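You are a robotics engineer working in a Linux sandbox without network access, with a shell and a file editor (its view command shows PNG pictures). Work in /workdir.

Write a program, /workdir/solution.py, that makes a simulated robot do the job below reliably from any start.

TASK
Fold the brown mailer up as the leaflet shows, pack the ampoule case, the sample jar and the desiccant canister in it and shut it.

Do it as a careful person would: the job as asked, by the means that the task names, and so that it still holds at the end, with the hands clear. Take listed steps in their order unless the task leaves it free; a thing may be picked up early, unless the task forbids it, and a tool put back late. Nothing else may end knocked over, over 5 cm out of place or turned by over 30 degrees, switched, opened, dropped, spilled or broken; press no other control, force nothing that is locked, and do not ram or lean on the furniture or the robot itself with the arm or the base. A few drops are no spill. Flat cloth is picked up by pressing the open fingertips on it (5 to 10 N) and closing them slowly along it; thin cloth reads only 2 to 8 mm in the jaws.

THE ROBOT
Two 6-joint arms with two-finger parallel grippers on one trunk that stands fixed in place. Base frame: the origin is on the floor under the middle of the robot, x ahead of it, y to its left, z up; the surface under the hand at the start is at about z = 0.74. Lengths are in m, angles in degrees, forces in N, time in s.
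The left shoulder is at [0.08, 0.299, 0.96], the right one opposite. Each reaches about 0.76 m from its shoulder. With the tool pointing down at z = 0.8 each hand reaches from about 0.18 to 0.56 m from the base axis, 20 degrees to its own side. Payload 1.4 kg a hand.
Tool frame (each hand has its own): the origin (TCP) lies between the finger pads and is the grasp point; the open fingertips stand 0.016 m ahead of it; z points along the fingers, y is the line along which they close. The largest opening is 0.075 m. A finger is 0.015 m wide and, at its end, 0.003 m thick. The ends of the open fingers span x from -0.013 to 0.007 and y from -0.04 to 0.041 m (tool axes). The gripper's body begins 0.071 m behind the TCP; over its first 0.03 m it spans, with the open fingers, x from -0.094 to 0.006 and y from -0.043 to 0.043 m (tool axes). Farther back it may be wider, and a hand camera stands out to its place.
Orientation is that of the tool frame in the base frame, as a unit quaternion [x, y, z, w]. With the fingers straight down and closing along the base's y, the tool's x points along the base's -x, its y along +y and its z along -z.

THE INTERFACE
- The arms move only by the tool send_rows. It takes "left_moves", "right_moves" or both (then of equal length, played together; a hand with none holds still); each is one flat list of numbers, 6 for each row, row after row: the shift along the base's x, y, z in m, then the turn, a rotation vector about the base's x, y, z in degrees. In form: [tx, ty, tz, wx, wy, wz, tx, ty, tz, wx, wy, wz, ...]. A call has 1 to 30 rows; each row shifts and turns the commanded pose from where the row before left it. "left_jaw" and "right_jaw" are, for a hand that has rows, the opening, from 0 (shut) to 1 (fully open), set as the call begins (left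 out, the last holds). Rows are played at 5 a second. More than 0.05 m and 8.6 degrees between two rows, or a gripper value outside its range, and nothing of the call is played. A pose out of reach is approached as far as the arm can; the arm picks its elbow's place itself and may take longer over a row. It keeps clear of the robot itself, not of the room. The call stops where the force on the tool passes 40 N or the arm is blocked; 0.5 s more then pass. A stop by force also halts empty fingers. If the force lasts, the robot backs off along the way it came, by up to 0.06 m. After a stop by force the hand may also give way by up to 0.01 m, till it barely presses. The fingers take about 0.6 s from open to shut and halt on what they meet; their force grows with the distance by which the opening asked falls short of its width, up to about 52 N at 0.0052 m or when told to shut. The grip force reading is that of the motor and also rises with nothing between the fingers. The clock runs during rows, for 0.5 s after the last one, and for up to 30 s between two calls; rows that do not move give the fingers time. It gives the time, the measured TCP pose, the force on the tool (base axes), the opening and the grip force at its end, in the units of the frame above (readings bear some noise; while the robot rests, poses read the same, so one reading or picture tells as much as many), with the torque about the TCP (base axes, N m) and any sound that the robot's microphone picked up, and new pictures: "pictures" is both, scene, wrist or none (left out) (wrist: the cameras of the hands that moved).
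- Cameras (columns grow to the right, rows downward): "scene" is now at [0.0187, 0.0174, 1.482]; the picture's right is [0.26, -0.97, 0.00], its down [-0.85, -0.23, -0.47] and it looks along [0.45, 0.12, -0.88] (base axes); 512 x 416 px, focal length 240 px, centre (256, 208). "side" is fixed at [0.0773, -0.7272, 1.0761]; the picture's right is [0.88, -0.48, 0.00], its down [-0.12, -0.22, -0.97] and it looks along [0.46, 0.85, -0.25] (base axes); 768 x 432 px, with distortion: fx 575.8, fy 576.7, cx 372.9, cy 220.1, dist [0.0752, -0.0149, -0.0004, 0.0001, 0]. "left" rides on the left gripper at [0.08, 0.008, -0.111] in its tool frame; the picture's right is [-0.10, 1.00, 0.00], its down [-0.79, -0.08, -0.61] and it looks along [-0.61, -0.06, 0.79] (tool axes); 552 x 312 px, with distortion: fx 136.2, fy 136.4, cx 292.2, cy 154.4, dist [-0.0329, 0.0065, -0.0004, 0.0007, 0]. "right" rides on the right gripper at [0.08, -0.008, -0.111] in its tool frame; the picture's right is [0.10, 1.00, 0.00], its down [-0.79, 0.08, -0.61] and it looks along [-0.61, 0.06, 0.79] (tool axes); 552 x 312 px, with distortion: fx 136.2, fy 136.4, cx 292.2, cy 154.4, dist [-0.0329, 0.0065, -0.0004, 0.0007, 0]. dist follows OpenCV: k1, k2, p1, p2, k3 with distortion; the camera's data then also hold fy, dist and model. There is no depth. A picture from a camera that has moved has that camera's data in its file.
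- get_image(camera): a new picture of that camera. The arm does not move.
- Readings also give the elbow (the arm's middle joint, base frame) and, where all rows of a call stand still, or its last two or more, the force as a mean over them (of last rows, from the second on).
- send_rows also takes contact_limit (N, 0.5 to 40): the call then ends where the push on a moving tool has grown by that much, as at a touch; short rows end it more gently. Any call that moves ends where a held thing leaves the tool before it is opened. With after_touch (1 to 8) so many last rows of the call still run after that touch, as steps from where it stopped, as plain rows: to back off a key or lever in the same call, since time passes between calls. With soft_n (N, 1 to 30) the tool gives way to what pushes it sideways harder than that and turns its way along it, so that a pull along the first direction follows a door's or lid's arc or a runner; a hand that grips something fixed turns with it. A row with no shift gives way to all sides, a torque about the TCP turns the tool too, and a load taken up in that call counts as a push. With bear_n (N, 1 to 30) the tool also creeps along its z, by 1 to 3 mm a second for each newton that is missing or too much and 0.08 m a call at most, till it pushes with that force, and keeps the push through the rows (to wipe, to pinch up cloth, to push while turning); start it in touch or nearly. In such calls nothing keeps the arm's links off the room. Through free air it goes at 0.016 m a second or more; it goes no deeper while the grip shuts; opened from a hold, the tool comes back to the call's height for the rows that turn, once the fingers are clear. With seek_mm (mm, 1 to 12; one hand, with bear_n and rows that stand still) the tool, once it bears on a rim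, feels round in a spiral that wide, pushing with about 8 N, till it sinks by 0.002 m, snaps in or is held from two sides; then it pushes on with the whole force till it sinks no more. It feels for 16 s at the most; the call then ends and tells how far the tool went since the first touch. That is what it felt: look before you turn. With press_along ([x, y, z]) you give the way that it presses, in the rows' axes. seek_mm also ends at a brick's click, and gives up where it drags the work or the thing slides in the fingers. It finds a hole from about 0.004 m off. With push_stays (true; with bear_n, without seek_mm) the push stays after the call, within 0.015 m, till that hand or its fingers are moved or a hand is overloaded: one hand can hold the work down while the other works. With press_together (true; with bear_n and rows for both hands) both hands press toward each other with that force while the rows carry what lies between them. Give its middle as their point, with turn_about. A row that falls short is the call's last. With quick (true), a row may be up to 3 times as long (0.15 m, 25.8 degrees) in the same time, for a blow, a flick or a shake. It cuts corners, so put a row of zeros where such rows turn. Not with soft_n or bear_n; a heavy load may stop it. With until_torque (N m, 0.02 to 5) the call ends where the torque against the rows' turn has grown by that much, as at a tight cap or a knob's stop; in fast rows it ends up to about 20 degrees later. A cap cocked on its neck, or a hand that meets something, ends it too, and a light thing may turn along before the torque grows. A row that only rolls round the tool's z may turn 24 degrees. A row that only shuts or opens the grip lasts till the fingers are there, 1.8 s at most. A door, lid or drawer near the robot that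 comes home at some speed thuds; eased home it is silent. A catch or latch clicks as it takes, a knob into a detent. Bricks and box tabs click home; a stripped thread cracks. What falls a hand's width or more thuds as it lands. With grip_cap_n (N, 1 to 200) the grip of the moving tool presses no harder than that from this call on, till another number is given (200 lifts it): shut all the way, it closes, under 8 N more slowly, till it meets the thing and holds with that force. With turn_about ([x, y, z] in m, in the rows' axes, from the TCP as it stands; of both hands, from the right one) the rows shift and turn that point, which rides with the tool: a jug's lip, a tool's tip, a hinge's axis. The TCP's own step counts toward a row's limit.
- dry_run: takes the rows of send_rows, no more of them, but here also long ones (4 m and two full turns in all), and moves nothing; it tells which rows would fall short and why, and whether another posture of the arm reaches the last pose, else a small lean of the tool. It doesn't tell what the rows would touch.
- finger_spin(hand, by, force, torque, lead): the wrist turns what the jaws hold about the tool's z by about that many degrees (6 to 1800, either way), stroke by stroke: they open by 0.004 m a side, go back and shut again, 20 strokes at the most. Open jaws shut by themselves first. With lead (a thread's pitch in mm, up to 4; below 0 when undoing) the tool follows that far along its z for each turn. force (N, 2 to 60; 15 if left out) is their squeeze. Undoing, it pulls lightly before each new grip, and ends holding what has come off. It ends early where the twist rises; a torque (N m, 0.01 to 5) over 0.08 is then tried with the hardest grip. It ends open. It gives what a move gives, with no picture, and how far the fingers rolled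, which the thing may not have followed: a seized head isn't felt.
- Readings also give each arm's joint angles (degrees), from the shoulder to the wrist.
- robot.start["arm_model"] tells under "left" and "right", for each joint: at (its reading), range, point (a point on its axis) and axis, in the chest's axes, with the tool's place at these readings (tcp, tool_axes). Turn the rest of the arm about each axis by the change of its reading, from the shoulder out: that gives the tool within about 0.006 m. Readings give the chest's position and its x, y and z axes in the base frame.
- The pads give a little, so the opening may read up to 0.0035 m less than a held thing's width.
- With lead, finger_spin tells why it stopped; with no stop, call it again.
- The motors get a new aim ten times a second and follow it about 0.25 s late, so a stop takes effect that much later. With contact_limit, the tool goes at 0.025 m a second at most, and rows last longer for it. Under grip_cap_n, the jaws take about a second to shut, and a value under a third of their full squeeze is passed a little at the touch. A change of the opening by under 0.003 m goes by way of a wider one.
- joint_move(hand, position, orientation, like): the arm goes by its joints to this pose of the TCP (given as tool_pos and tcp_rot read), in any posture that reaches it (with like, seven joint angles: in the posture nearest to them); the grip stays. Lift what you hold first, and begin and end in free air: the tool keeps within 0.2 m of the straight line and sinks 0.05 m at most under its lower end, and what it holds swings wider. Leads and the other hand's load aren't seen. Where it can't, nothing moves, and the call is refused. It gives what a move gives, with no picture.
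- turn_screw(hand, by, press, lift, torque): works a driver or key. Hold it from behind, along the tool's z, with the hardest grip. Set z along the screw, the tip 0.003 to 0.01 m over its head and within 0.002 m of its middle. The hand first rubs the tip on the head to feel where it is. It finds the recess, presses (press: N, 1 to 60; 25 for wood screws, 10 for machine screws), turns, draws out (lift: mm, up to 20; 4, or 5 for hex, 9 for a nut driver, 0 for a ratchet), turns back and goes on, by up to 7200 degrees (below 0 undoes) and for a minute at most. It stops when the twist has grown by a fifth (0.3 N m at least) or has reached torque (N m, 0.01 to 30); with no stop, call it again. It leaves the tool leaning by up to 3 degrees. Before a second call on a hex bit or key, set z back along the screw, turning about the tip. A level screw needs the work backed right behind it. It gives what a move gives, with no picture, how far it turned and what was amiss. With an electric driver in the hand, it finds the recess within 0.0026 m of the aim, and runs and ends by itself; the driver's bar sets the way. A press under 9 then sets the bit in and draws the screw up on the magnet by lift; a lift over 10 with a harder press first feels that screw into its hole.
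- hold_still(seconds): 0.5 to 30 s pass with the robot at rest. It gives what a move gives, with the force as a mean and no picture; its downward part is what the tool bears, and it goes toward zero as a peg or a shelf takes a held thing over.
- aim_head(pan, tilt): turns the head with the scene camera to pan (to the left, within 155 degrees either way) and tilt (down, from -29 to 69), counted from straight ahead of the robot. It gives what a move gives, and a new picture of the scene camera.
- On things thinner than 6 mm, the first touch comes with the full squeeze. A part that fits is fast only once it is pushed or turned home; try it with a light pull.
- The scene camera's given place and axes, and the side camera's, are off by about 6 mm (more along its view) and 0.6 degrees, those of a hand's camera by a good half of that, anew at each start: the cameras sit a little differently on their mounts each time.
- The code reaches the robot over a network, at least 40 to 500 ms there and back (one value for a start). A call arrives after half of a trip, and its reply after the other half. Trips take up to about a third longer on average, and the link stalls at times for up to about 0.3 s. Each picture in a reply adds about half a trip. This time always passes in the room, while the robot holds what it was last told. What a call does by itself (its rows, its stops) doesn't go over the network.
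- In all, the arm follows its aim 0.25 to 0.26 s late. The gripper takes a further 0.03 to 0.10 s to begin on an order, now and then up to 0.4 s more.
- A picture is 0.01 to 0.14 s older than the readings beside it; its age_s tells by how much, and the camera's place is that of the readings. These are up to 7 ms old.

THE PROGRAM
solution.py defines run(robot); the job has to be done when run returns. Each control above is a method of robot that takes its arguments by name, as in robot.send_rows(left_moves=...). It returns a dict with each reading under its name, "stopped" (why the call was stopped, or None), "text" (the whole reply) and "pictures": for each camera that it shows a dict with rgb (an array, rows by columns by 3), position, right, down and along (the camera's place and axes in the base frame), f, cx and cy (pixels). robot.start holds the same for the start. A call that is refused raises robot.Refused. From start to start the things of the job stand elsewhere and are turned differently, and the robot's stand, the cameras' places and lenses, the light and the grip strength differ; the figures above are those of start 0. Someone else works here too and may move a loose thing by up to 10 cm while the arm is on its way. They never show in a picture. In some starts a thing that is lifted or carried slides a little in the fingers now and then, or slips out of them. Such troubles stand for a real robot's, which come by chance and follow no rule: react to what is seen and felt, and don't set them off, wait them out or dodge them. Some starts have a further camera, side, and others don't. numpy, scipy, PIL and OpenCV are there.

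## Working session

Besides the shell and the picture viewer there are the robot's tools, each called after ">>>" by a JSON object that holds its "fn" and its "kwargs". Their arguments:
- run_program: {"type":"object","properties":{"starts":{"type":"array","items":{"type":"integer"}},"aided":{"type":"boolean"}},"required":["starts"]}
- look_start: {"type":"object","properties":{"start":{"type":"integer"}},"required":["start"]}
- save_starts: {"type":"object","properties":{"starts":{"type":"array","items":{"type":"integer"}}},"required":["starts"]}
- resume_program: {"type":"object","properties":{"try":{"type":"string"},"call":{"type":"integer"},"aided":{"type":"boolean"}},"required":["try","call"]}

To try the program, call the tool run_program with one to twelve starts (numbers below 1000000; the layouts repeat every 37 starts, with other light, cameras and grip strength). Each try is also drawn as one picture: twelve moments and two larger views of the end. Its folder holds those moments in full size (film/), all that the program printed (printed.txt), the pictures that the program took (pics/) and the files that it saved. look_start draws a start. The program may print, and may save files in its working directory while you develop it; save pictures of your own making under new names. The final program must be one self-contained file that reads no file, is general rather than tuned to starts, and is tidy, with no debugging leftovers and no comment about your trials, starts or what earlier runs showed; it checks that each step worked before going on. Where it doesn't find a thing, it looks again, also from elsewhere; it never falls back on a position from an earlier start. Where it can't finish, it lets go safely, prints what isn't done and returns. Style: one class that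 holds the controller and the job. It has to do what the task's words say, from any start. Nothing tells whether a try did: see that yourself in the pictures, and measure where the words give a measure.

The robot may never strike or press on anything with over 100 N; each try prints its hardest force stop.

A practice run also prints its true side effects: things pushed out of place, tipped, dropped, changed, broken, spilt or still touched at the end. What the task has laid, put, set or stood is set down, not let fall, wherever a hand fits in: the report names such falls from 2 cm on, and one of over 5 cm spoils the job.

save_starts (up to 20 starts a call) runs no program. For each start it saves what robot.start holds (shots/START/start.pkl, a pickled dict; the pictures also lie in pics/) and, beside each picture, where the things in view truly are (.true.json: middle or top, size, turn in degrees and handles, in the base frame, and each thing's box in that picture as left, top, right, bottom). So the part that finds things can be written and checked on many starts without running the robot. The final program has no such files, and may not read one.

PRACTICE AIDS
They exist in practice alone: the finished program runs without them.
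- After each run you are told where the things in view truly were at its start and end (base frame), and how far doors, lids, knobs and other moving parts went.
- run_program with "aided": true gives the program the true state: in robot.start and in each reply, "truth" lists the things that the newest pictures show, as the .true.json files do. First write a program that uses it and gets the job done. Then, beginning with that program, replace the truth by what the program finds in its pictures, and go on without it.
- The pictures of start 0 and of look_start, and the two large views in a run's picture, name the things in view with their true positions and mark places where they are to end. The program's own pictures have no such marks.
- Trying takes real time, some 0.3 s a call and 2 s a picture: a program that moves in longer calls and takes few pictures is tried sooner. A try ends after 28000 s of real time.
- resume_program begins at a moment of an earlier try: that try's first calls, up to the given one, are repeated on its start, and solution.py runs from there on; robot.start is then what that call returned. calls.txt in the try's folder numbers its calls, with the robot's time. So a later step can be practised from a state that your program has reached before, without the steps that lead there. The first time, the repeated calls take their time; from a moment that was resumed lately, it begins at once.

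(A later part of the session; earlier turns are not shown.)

```bash
cd /workdir; cat p0.py p1.py
```

```text
"""Fold a roll-end mailer, pack it and shut it.  Lengths are in mm, angles in degrees, forces in N."""
import itertools
import re

import cv2
import numpy as np
from scipy.ndimage import map_coordinates
from scipy.spatial.distance import cdist
from scipy.spatial.transform import Rotation

inv, norm = np.linalg.inv, np.linalg.norm
TABLE = 740.0
FREE = np.zeros(3)                                            # no force

# ---------------------------------------------------------------- geometry


def rot(vector):
    return cv2.Rodrigues(np.radians(np.asarray(vector, float)))[0]


def rotvec(matrix):
    return Rotation.from_matrix(matrix[:3, :3]).as_rotvec(degrees=True)


def pose(position=(0, 0, 0), matrix=np.eye(3)):
    out = np.eye(4)
    out[:3, :3], out[:3, 3] = matrix, position
    return out


def nudge(six):
    return pose(six[:3], rot(six[3:]))


def about(point, vector):
    matrix = rot(vector)
    return pose(point - matrix @ point, matrix)


def apply(frame, points):
    return np.asarray(points, float) @ frame[:3, :3].T + frame[:3, 3]


def shifted(frame, shift):
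    return pose(frame[:3, 3] + shift, frame[:3, :3])


def on_table(place):
    """The frame at (x, y, yaw)."""
    return pose((place[0], place[1], TABLE), rot((0, 0, place[2])))


def way(frame, force=(0, 0, 0)):
    """A frame as a waypoint."""
    return frame[:3, 3], frame[:3, :3], force


def blend(a, b, t):
    return pose(a[:3, 3] + t * (b[:3, 3] - a[:3, 3]), rot(t * rotvec(b @ inv(a))) @ a[:3, :3])


def wrap(angle):
    return (angle + 180) % 360 - 180


def cosd(angle):
    return np.cos(np.radians(angle))


def sind(angle):
    return np.sin(np.radians(angle))


def atand(y, x):
    return np.degrees(np.arctan2(y, x))


def ramp(value, low, high):
    return np.clip((value - low) / (high - low), 0, 1)


def attitude(heading, pitch=0, lean=0):
    """Hand whose camera looks along heading; pitch swings its tip ahead, lean swings it to the left."""
    return rot((0, 0, heading)) @ rot((lean, 0, 0)) @ rot((0, 180 - pitch, 0))


def project(picture, points):
    """Pixels of points given in the camera's frame."""
    depth = np.maximum(points[..., 2], 1e-3)
    a, b = points[..., 0] / depth, points[..., 1] / depth
    if 'dist' in picture:
        k1, k2, p1, p2, k3 = picture['dist']
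        r = np.minimum(a * a + b * b, 8)
        s = 1 + r * (k1 + r * (k2 + r * k3))
        a, b = a * s + 2 * p1 * a * b + p2 * (r + 2 * a * a), b * s + p1 * (r + 2 * b * b) + 2 * p2 * a * b
    return np.stack([picture['f'] * a + picture['cx'], picture.get('fy', picture['f']) * b + picture['cy']], -1)


def sample(image, pixels, outside=np.nan):
    return map_coordinates(image, [pixels[..., 1], pixels[..., 0]], order=1, cval=outside)


# ---------------------------------------------------------------- the arms

HANDS = ('left', 'right')
SIDE, OTHER = {'left': 1, 'right': -1}, {'left': 'right', 'right': 'left'}
TIP = pose((1, -0.7, 16))                                     # middle of the fingertips in the tool frame
UPPER, FORE, FORE_BEND = 264.0, np.hypot(245, 60), atand(60, 245)
STIFFNESS = np.radians([80, 70, 80, 16, 16, 10]) * 1000       # N mm per degree
FRICTION = np.array([0.3, 0.72, 0.52, 0.48, 0.52, 0.45])      # degrees by which each joint trails
FLEX = 0.09                                                   # give of the links, as a share of the joints'
MOST_GIVE = 140                                               # a hand that trails by more counts as blocked
LOWEST, HIGHEST = np.array([-148, -88, 2, -88, 2, -118]), np.array([173, 118, 175, 88, 178, 118])
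# A finger's outline as its camera sees it: height along the tool, thickness, slanted edge.
FINGER = np.array([[12, 6, 0, -6, -12, -20, -28, -36, -44],
                   [3.22, 4.19, 5.25, 6.31, 7.55, 10.74, 14.08, 17.43, 20.77],
                   [-7.28, -12.69, -17.86, -21.71, -25.56, -30.65, -35.86, -41.87, -47.39]]).T
# Points on the outline of the shut fingers, from their tips.
SHUT = np.array([(x, s * np.interp(-z, -FINGER[:, 0], FINGER[:, 1]), z - 16) for z in range(16, -45, -2) for s in (1, -1)
                 for x in (5, np.interp(-z, -FINGER[:, 0], FINGER[:, 2]) - 1)])


def forward(hand, angles):
    """Tool pose, and a point on and the direction of each joint's axis."""
    s = SIDE[hand]
    points = np.array([[60, 300 * s, 920], [80, 300 * s, 960], [80, 300 * s, 1224], [325, 300 * s, 1284],
                       [399, 300 * s, 1284], [399, 300 * s, 1284]], float)
    axes = np.array([[0, 0, -s], [0, 1, 0], [0, 1, 0], [0, 1, 0], [0, 0, s], [-s, 0, 0]], float)
    frame = np.eye(4)
    for i, angle in enumerate(angles - np.array([0, 0, 90, 0, 90, 0])):
        step = about(points[i], axes[i] * angle)
        points[i], axes[i] = apply(frame, points[i]), frame[:3, :3] @ axes[i]
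        frame = frame @ step
    return frame @ pose((565.4, 300 * s, 1240), rot((0, 90, 0))), points, axes


def inverse(hand, tool):
    """Joint angles for a tool pose, and how much reach is left."""
    s, x, z = SIDE[hand], tool[:3, 0], tool[:3, 2]
    wrist = tool[:3, 3] - 166.4 * z - 44 * x - (60, 300 * s, 960)
    azimuth = atand(wrist[1], wrist[0])
    out, across = np.array([cosd(azimuth), sind(azimuth), 0]), np.array([-sind(azimuth), cosd(azimuth), 0])
    link = z - across * (z @ across)
    link /= norm(link)
    down = np.cross(across, link)
    r, h = (wrist - 74 * link) @ out - 20, (wrist - 74 * link)[2]
    span = min(np.hypot(r, h), UPPER + FORE - 4)
    rise = atand(h, r) + np.degrees(np.arccos(np.clip((UPPER ** 2 + span ** 2 - FORE ** 2) / (2 * UPPER * span), -1, 1)))
    q2 = 90 - rise
    q3 = 90 + FORE_BEND - q2 - atand(h - UPPER * sind(rise), r - UPPER * cosd(rise))
    q4 = wrap(90 - atand(link[2], link @ out) - q2 - q3)
    q5 = 90 + s * np.degrees(np.arcsin(z @ across))
    q6 = -s * atand(np.cross(down, x) @ z, down @ x)
    return np.array([-s * azimuth, q2, q3, q4, q5, q6]), UPPER + FORE - np.hypot(r, h)


def arm_spheres(hand, angles, gap=0):
    """Centres and radii of spheres that cover the hand and the arm."""
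    def chain(a, b, count):
        return list(np.linspace(a, b, count))

    tool, joints, axes = forward(hand, angles)
    parts = chain((-44, 0, -112, 35), (-44, 0, -200, 35), 4) + chain((0, 0, -125, 10), (60, 8 * SIDE[hand], -122, 10), 4)
    for s in (1, -1):
        parts += chain((0, s * (gap / 2 + 1), 10, 7), (-22, s * (gap / 2 + 8), -52, 24), 5)
        parts += chain((-14, 26 * s, -88, 22), (-76, 26 * s, -88, 22), 3)
    parts = np.array(parts + [(88, 8 * SIDE[hand], -121, 20)])
    parts[:, :3] = apply(tool, parts[:, :3])
    links = ([joints[4] + 52 * SIDE[hand] * axes[4]] + chain(joints[4], joints[3], 3) + chain(joints[3], joints[2], 6)
             + chain(joints[2], joints[1], 6))
    return np.vstack([parts, np.c_[links, [40] * len(links)]])


def stretch(hand, places):
    """How far places lie from the upright axis of an arm's shoulder."""
    return np.hypot(places[..., 0] - 60, places[..., 1] - 300 * SIDE[hand])


def bearing(hand, place):
    return atand(place[1] - 300 * SIDE[hand], place[0] - 60)


def apart(a, b):
    """The room between two sets of spheres."""
    return (cdist(a[:, :3], b[:, :3]) - a[:, 3:] - b[:, 3]).min()


# The plate on which the arms stand.
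PLATE_MIDDLE, PLATE_HALF = np.array([45, 0, 817]), np.array([122, 425, 30])

# ---------------------------------------------------------------- the mailer
# Its frame: origin under the middle of the floor, u along its length, v toward the lid, z up.

CARD = 3.0
MIDDLE = np.array([0, 55, 0])                                 # of the flat blank
SPOTS = [(0, -80), (0, 245)] + [(s * u, v) for s in (1, -1) for u, v in   # where it may be pressed
                                ((185, 0), (122, 0), (70, -80), (55, 20), (112, 80), (50, 140), (100, 175), (50, 238))]
WALLS = ('front', 'back')
LINE = 30                                                     # the u at which the front and back walls are worked
SPRING = 1.15                                                 # N mm that each mm of a crease bears


def make_panels():
    """name: (parent, point on its crease, crease direction, anticlockwise outline) in the flat blank."""
    def both(half):
        return half + [(-u, v) for u, v in half[::-1] if u]

    panels = {'floor': (None, None, None, both([(93.3, -54), (93.3, 54)])),
              'front': ('floor', (0, -54), (-1, 0), both([(0, -101.5), (7, -104.4), (10, -111.3), (90, -111.3), (90, -54)])),
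              'back': ('floor', (0, 54), (1, 0), both([(90, 54), (90, 112.2)])),
              'lid': ('back', (0, 112.2), (1, 0), both([(82, 112.2), (82, 216.8)])),
              'tuck': ('lid', (0, 216.8), (1, 0), both([(77, 216.8), (77, 250), (72, 262.5), (59, 268)]))}
    ear = [(90, 56.5), (135, 57), (138, 60), (138, 94), (118, 108.5), (90, 109.5)]
    wing = [(82, 113), (96, 118), (110, 130), (121, 146), (130, 165), (130, 193), (82, 209)]
    inner = [(158, -51), (213.5, -48.5), (213.5, -38), (216.5, -36), (216.5, -20), (213.5, -18)]
    for hand, s in (('left', -1), ('right', 1)):
        for name, parent, outline in (
                ('front ear', 'front', [(u, -v) for u, v in ear[:1] + ear[:0:-1]]), ('back ear', 'back', ear),
                ('wing', 'lid', wing), ('outer', 'floor', [(93.3, -56), (151.3, -54.5), (151.3, 54.5), (93.3, 56)]),
                ('rim', hand + ' outer', [(151.3, -51.5), (158, -51), (158, 51), (151.3, 51.5)]),
                ('inner', hand + ' rim', inner + [(u, -v) for u, v in inner[::-1]])):
            panels[hand + ' ' + name] = (parent, (s * outline[0][0], 0), (0, -s), [(s * u, v) for u, v in outline[::s]])
    return panels


PANELS = make_panels()
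NAMES = list(PANELS)


def radius_of(name, points):
    """How far points of the flat blank lie from a panel's crease."""
    _, point, (a, b), _ = PANELS[name]
    return (np.asarray(points) - point) @ (-b, a)


LENGTH = {name: np.ptp(np.array(outline)[abs(radius_of(name, outline)) < 0.1] @ axis)
          for name, (parent, _, axis, outline) in PANELS.items() if parent}


def make_blank():
    """A map of which panel lies where, points along the panels' edges, and which creases carry which panel."""
    chart = np.full((800, 900), -1, np.int16)
    edges, carried = [], np.eye(len(NAMES), dtype=bool)
    for k, (parent, _, _, outline) in enumerate(PANELS.values()):
        outline = np.array(outline, float)
        cv2.fillPoly(chart, [np.round((outline + (225, 120)) * 2).astype(np.int32)], k)
        if parent:
            carried[k] |= carried[NAMES.index(parent)]
        for a, b in zip(outline, np.roll(outline, -1, 0)):
            length = norm(b - a)
            along = (b - a) / length
            edges += [[k, *(a + t * along), along[1], -along[0]]
                      for t in np.linspace(2.5, length - 2.5, max(int(length / 5), 1)) if length > 6]
    return chart, np.array(edges), carried


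CHART, EDGES, CARRIED = make_blank()
CORNERS = np.array([(u, v, CARD / 2, 1) for _, _, _, outline in PANELS.values() for u, v in outline])
CORNER_PANEL = np.array([k for k, (_, _, _, outline) in enumerate(PANELS.values()) for _ in outline])


def panel_frames(box, angles):
    """Where each panel's part of the flat blank has gone."""
    frames = [box]
    for (parent, point, axis, _), angle in zip(list(PANELS.values())[1:], angles):
        frames.append(frames[NAMES.index(parent)] @ about(np.r_[point, CARD / 2], np.r_[axis, 0] * angle))
    return np.array(frames)


def panel_at(points):
    """The number of the panel at each of these points of the flat blank, or -1."""
    cell = np.clip(np.round((points[..., :2] + (225, 120)) * 2), 0, (899, 799)).astype(int)
    return CHART[cell[..., 1], cell[..., 0]]


def hinge_at(point, outward, rising=(0, 0, 1)):
    """A frame on a crease: x runs out along the unfolded panel, y the way it is folded."""
    return pose(point, np.array([outward, rising, np.cross(outward, rising)], float).T)


def around(hinge, angle, radius, matrix, back=0, push=0, grip=0):
    """A waypoint behind a panel at that angle, pushing it on, and toward its crease with grip."""
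    frame = hinge @ pose(matrix=rot((0, 0, angle)))
    return apply(frame, (radius, -back, 0)), matrix, frame[:3, :3] @ (-grip, push, 0)


def leaning(lean):
    """A hand beside the mailer that lies across; its fingers lean toward the front wall."""
    return attitude(180, 0, lean)


def on_line(v, z, lean):
    return (LINE, v, z), leaning(lean)


def first_hit(frames, eye, points):
    """For rays from the eye through points: where they first meet card, as a share of the way to the point."""
    best = np.full(len(points), np.inf)
    for k, frame in enumerate(inv(frames)):
        a, ray = apply(frame, eye), (points - eye) @ frame[:3, :3].T
        t = (CARD / 2 - a[2]) / np.where(abs(ray[:, 2]) < 1e-6, 1e-6, ray[:, 2])
        best = np.where((panel_at(a + t[:, None] * ray) == k) & (t > 0), np.minimum(best, t), best)
    return best


# ---------------------------------------------------------------- the things to pack
# Length, width, the height at which it is looked for, and its place in the mailer.

THINGS = {'ampoule case': (70, 30, 16, (40, 0)), 'desiccant canister': (30, 30, 11, (-10, -20)),
          'sample jar': (37, 37, 21, (-37, 16))}
LIKELY, SURE = 0.55, 0.75                                     # scores of a match
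PITCH, PITCHES = 12, (12, 0, 25, 35, 43, 49, -12, -25)        # of the hand that packs, and of one that sets aside


def holding(pitch):
    """The fingertips that hold a thing, in the frame of the spot on which it stands."""
    return pose((pitch / 6 - 4, 0, 4 + 7 * abs(sind(pitch))), attitude(0, pitch))


def standing(tip):
    """The place of the thing that these fingertips hold."""
    return np.r_[apply(tip, (-4, 0, -8))[:2], atand(-tip[1, 0], -tip[0, 0])]


def hovering(tip):
    """From where the hand's camera sees the spot of these fingertips past the fingers."""
    return tip @ pose((-24, 0, -64))


# ---------------------------------------------------------------- what is estimated
# Per arm: joint offsets, base, tool and camera mount; the head camera; one picture's own error; the mailer.

ARM = {'left': slice(0, 24), 'right': slice(24, 48)}
HEAD, SHOT, BOX, CREASES = slice(48, 54), slice(54, 60), slice(60, 63), slice(63, 62 + len(NAMES))
INDEX = {name: CREASES.start + k for k, name in enumerate(NAMES[1:])}
ARM_MEAN = [0, 0.5, 0.8, 0, 0, 0] + [0, 0, 0, 0, -0.9, 0] + [0, 0, -2, 0, 0, 0] + [0] * 6
ARM_SPREAD = [0.4, 0.5, 0.5, 2, 1.6, 1.6] + [10, 3, 3, 0.4, 0.4, 0.4] + [1, 1, 1, 0.3, 0.3, 1] + [2.5, 2.5, 5] + [0.25] * 3
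SHOT_SPREAD = [0.7] * 3 + [0.2] * 3
CAMERAS = ('scene',) + HANDS
# Postures in which the arms get to know themselves: aside, height, heading, pitch, lean and gap.
POSTURES = ((130, 130, 0, 10, 10, 75), (110, 65, 0, 0, 42, 40), (170, 70, 60, 20, 0, 20))
# Places from which the hands look for a thing that the head does not see: x, y and heading.
OUTLOOKS = ((330, 170, 100), (330, 200, 0), (400, 280, 10), (330, 150, -40))
# The part of the bench that is mapped: its middle, half its size, and the size of a cell.
BENCH = ((480, 0), (360, 680), 4)


def cells(middle, half, size):
    """The points of a level grid."""
    axes = [m + size * np.arange(-int(h / size), int(h / size) + 1) for m, h in zip(middle, half)]
    return np.stack(np.meshgrid(*axes, indexing='ij'), -1).astype(float)


def patch(u0, u1, v0, v1):
    """Points all over a level rectangle."""
    return np.array([(u, v, 0) for u in np.linspace(u0, u1, 9) for v in np.linspace(v0, v1, 9)])


def signed_distance(taken):
    """How far each cell of the bench lies outside the taken ones."""
    return BENCH[2] * (cv2.distanceTransform(1 - taken, cv2.DIST_L2, 5) - cv2.distanceTransform(taken, cv2.DIST_L2, 5))


def brownness(tone):
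    """1 for card, -1 for what is not, 0 for what is hidden, too dark to tell or may lie on card."""
    red, yellow, light = np.moveaxis(tone, -1, 0)
    card = np.minimum(ramp(red, 0.12, 0.3), ramp(yellow, -0.04, 0.12))
    return np.nan_to_num((2 * card - 1) * np.maximum(ramp(light, -1.0, -0.6), ramp(card, 0.7, 1) * ramp(light, -1.6, -1.3))
                         * (1 - ramp(yellow, 0.55, 0.7)))


class Packer:
    def __init__(self, robot):
        self.robot, self.now = robot, robot.start
        self.x = np.r_[ARM_MEAN, ARM_MEAN, np.zeros(CREASES.stop - 48)]
        self.cov = np.diag(np.r_[ARM_SPREAD, ARM_SPREAD, [5] * 3, [0.5] * 3, SHOT_SPREAD, 8, 8, 2,
                                 [0.3] * len(INDEX)] ** 2)
        self.mount = {h: inv(self.read(h)) @ self.stated(self.now['pictures'][h]) for h in HANDS}
        self.sent, self.aim, self.angles, self.slack = {}, {}, {}, {}
        self.jaw = {hand: 75 for hand in HANDS}
        self.adrift = set()                                   # hands whose last command the robot changed
        self.clicks, self.creased = 0, False                  # tabs heard; whether the tuck has been folded
        self.things, self.put = {}, {}                        # where the things are, and where they were set down
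        self.pressed, self.locked, self.pinched = set(), set(), set()   # sides pressed, sides locked, wings squeezed
        self.room = self.footing = self.spare = None          # charts of the bench
        self.across = self.straight = None                    # the two places at which the mailer is worked on
        for hand in HANDS:
            self.restart(hand)

    # ------------------------------------------------------------ readings and estimates

    def read(self, hand):
        return pose(1000 * np.array(self.now[hand + '_tool_pos']),
                    Rotation.from_quat(self.now[hand + '_tcp_rot']).as_matrix())

    def gap(self, hand):
        return 1000 * self.now[hand + '_finger_gap']

    @staticmethod
    def stated(picture):
        axes = np.array([picture[k] for k in ('right', 'down', 'along')]).T
        return pose(1000 * np.array(picture['position']), Rotation.from_matrix(axes).as_matrix())

    def arm_errors(self, hand, x):
        e, base = x[ARM[hand]], np.array([60, 300 * SIDE[hand], 920])
        return e[:6], pose(e[6:9]) @ about(base, e[9:12]), nudge(e[12:18]), nudge(e[18:])

    def tool(self, hand, angles, x):
        offsets, base, tool, _ = self.arm_errors(hand, x)
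        return base @ forward(hand, angles + offsets)[0] @ tool

    def tip(self, hand):
        """Where the fingertips really are."""
        return self.tool(hand, inverse(hand, self.read(hand))[0] - FLEX * self.strain(hand), self.x) @ TIP

    def strain(self, hand):
        """How far a load holds each joint back from its command."""
        return inverse(hand, self.sent[hand])[0] - self.slack[hand] - inverse(hand, self.read(hand))[0]

    @staticmethod
    def levers(hand, angles):
        tool, points, axes = forward(hand, angles)
        return np.cross(axes, (tool @ TIP)[:3, 3] - points)

    def effort(self, hand):
        """The force with which the fingertips push, in the mailer's frame."""
        levers = self.levers(hand, inverse(hand, self.read(hand))[0]) / (STIFFNESS * FRICTION)[:, None]
        return np.linalg.lstsq(levers, self.strain(hand) / FRICTION, rcond=None)[0] @ self.box()[:3, :3]

    def where(self, hand, frame=np.eye(4)):
        """The fingertips in a frame that is given in the mailer's."""
        return (inv(self.box() @ frame) @ self.tip(hand))[:3, 3]

    def motor_angles(self, hand, tip):
        offsets, base, tool, _ = self.arm_errors(hand, self.x)
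        angles, reach = inverse(hand, inv(base) @ tip @ inv(tool @ TIP))
        return angles - offsets, reach

    def spheres(self, hand, tip, gap=0):
        return arm_spheres(hand, inverse(hand, tip @ inv(TIP))[0], gap)

    def box(self, x=None):
        return on_table((self.x if x is None else x)[BOX])

    def crease(self, name):
        return self.x[INDEX[name]]

    def card(self):
        """Small spheres along the edges of the panels that stand up."""
        frames = panel_frames(self.box(), self.x[CREASES])[EDGES[:, 0].astype(int)]
        points = np.einsum('nij,nj->ni', frames[:, :3, :2], EDGES[:, 1:3]) + frames[:, :3, 3]
        return np.c_[points, np.full(len(points), CARD)][points[:, 2] > TABLE + 10]

    def assume(self, part, mean, spread):
        """Forget what was known of a part of the estimate and start it anew."""
        if isinstance(part, str):
            part = slice(INDEX[part], INDEX[part] + 1)
        self.x[part] = mean
        self.cov[part, :] = self.cov[:, part] = 0
        self.cov[part, part] = np.diag(np.broadcast_to(np.square(spread), self.x[part].shape))

    def assume_at(self, box):
        self.assume(BOX, (box[0, 3], box[1, 3], atand(box[1, 0], box[0, 0])), (5, 5, 3))

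    # ------------------------------------------------------------ pictures

    def shoot(self, camera):
        """A picture, its colours relative to the bench's, and the readings that go with it."""
        if camera not in self.now['pictures']:
            self.now['pictures'].update(self.robot.get_image(camera=camera)['pictures'])
        picture = self.now['pictures'][camera]
        rgb = cv2.GaussianBlur(picture['rgb'].astype(np.float32), (5, 5), 0.6)
        red, green, blue = np.moveaxis(np.log(rgb + 4), -1, 0)
        tone = np.dstack([red - green, green - blue, green])
        lit = tone[(tone[..., 2] > 4.1) & (tone[..., 1] > -0.1)]
        tone -= np.median(lit[lit[:, 0] < np.percentile(lit[:, 0], 5) + 0.07], 0)
        return dict(picture, name=camera, tone=tone, brown=rgb[..., 0] - rgb[..., 1], light=rgb.mean(2),
                    angles=inverse(camera, self.read(camera))[0] if camera in HANDS else None,
                    robot=np.vstack([self.spheres(h, self.tip(h), self.gap(h)) for h in HANDS]))

    def camera(self, picture, x=None):
        x, name = self.x if x is None else x, picture['name']
        if name not in HANDS:
            return self.stated(picture) @ nudge(x[HEAD]) @ nudge(x[SHOT])
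        return (self.tool(name, picture['angles'], x) @ TIP @ nudge(x[SHOT]) @ inv(TIP)
                @ self.mount[name] @ nudge(x[ARM[name]][18:]))

    def from_above(self, picture, grid, height=0):
        """The picture's colours on a level grid; nan where the robot is in the way."""
        camera = self.camera(picture)
        eye, points = camera[:3, 3], np.dstack([grid, np.full(grid.shape[:2], TABLE + height)])
        local = apply(inv(camera), points)
        pixels = np.where(local[..., 2:] > 0.3 * norm(local, axis=2)[..., None], project(picture, local), -9)
        tone = cv2.remap(picture['tone'], pixels.astype(np.float32), None, cv2.INTER_LINEAR, borderValue=[np.nan] * 3)
        rays = points[::3, ::3] - eye
        centres, radii = picture['robot'][:, :3] - eye, picture['robot'][:, 3] + 12 * (picture['name'] == 'scene')
        around_eye = norm(centres, axis=1) < 45
        limits = np.sqrt((centres[~around_eye] ** 2).sum(1) - radii[~around_eye] ** 2)
        hidden = ((rays / norm(rays, axis=2)[..., None]) @ centres[~around_eye].T > limits).any(2)
        for level in (PLATE_MIDDLE[2] + PLATE_HALF[2], PLATE_MIDDLE[2] - PLATE_HALF[2]):
            crossing = eye + rays * ((level - eye[2]) / rays[..., 2:])
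            hidden |= (abs(crossing - PLATE_MIDDLE) < PLATE_HALF + 5).all(2)
        tone[cv2.resize(hidden.astype(np.float32), grid.shape[1::-1]) > 0.3] = np.nan
        return tone

    # ------------------------------------------------------------ finding the mailer by its area

    def view(self, picture, grid):
        """What is needed to compare the mailer's model with a picture."""
        tone = self.from_above(picture, grid)
        brown = brownness(tone)
        weight = ramp(brown, 0.3, 0.9)
        shade = np.nan_to_num(tone[..., 2])
        return dict(eye=self.camera(picture)[:3, 3], grid=grid, brown=brown, weight=weight,
                    shade=weight * (shade - np.average(shade, weights=weight + 1e-9)))

    @staticmethod
    def paint(view, frames):
        """Which panel each cell of a view should show, counted from 1."""
        eye, grid = view['eye'], view['grid']
        labels = np.zeros(grid.shape[:2], np.uint8)
        corners = np.einsum('nij,nj->ni', frames[CORNER_PANEL, :3], CORNERS)
        flat = eye[:2] + (corners - eye)[:, :2] * ((eye[2] - TABLE) / np.maximum(eye[2] - corners[:, 2:], 15))
        flat = np.round((flat - grid[0, 0])[:, ::-1] * 16 / (grid[1, 0, 0] - grid[0, 0, 0])).astype(np.int32)
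        middles = np.array([np.bincount(CORNER_PANEL, c) for c in corners.T]).T / np.bincount(CORNER_PANEL)[:, None]
        for k in np.argsort(middles[:, 2] - 0.2 * norm((middles - eye)[:, :2], axis=1)):
            cv2.fillPoly(labels, [flat[CORNER_PANEL == k]], int(k) + 1, shift=4)
        return labels

    def match(self, views, x):
        """How well the model covers just the card, with each panel evenly shaded."""
        frames, score = panel_frames(self.box(x), x[CREASES]), 0
        for view in views:
            labels = self.paint(view, frames)
            inside = labels > 0
            count, shade = (np.bincount(labels[inside], view[key][inside], 1) for key in ('weight', 'shade'))
            score += view['brown'][inside].sum() + 6 * (shade ** 2 / (count + 20)).sum()
        return score

    def agreement(self, view):
        """The share of the model's area that the picture confirms."""
        brown = view['brown'][self.paint(view, panel_frames(self.box(), self.x[CREASES])) > 0]
        return brown.clip(0).sum() / (abs(brown).sum() + 50)

    def scan(self, views, ranges):
        """Improve the estimate one number at a time, each within its range; gives the score and the estimate."""
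        x = self.x.copy()
        for i, (low, high) in ranges.items():
            x[i] = x[i] if low - 3 < x[i] < high + 3 else (low + high) / 2
        for share in (1, 1, 0.25):
            for i, (low, high) in ranges.items():
                span = share * (high - low)
                values = np.linspace(max(low, x[i] - span), min(high, x[i] + span), int(np.clip(span / 7, 6, 16)))
                values = np.r_[x[i], values]
                scores = [self.match(views, np.r_[x[:i], value, x[i + 1:]]) for value in values]
                x[i] = values[np.argmax(scores)]
        return max(scores), x

    def search(self, picture):
        """Look for the mailer, in the shape that it is believed to have, all over the bench."""
        view = self.view(picture, cells((420, 60), (560, 640), 5))
        x, best, turn = self.x.copy(), (-np.inf, None), 60 if self.locked else 180
        for yaw in self.x[BOX][2] + np.arange(-turn, turn, 5):
            x[BOX] = 420, 60, yaw
            shape = self.paint(view, panel_frames(self.box(x), x[CREASES]))[56:-56, 72:-72] > 0
            scores = cv2.matchTemplate(view['brown'].astype(np.float32), shape.astype(np.float32), cv2.TM_CCORR)
            i, j = np.unravel_index(scores.argmax(), scores.shape)
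            best = max(best, (scores[i, j], (420 + 5 * (i - 56), 60 + 5 * (j - 72), wrap(yaw))))
        self.x[BOX] = best[1]

    def inspect(self, *guesses, cameras=CAMERAS, spread=4):
        """Find the mailer anew, in the best of some guesses at its shape; each gives the ranges of some creases."""
        pictures = [self.shoot(camera) for camera in cameras]
        for last in (False, True):
            grid = cells(apply(self.box(), MIDDLE)[:2], (300, 300), 2.5)
            views = [self.view(picture, grid) for picture in pictures]
            near = {i: (self.x[i] - d, self.x[i] + d) for i, d in zip(np.r_[BOX], (14, 14, 7))}
            found = [self.scan(views, {**near, **{INDEX[name]: guess[name] for name in guess}}) for guess in guesses or [{}]]
            self.x = max(found, key=lambda option: option[0])[1]
            at_limit = any(min(self.x[i] - low, high - self.x[i]) < 0.5 for i, (low, high) in near.items())
            if self.agreement(views[0]) > 0.85 and (last or not at_limit):
                self.assume(BOX, self.x[BOX], (spread, spread, 1.5))
                for name in set().union(*guesses):
                    self.assume(name, self.crease(name), 3)
                if sum(map(self.fit_card, pictures)):
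                    return
            if not last:
                self.search(pictures[0])
        raise RuntimeError('the mailer is not seen as expected')
```

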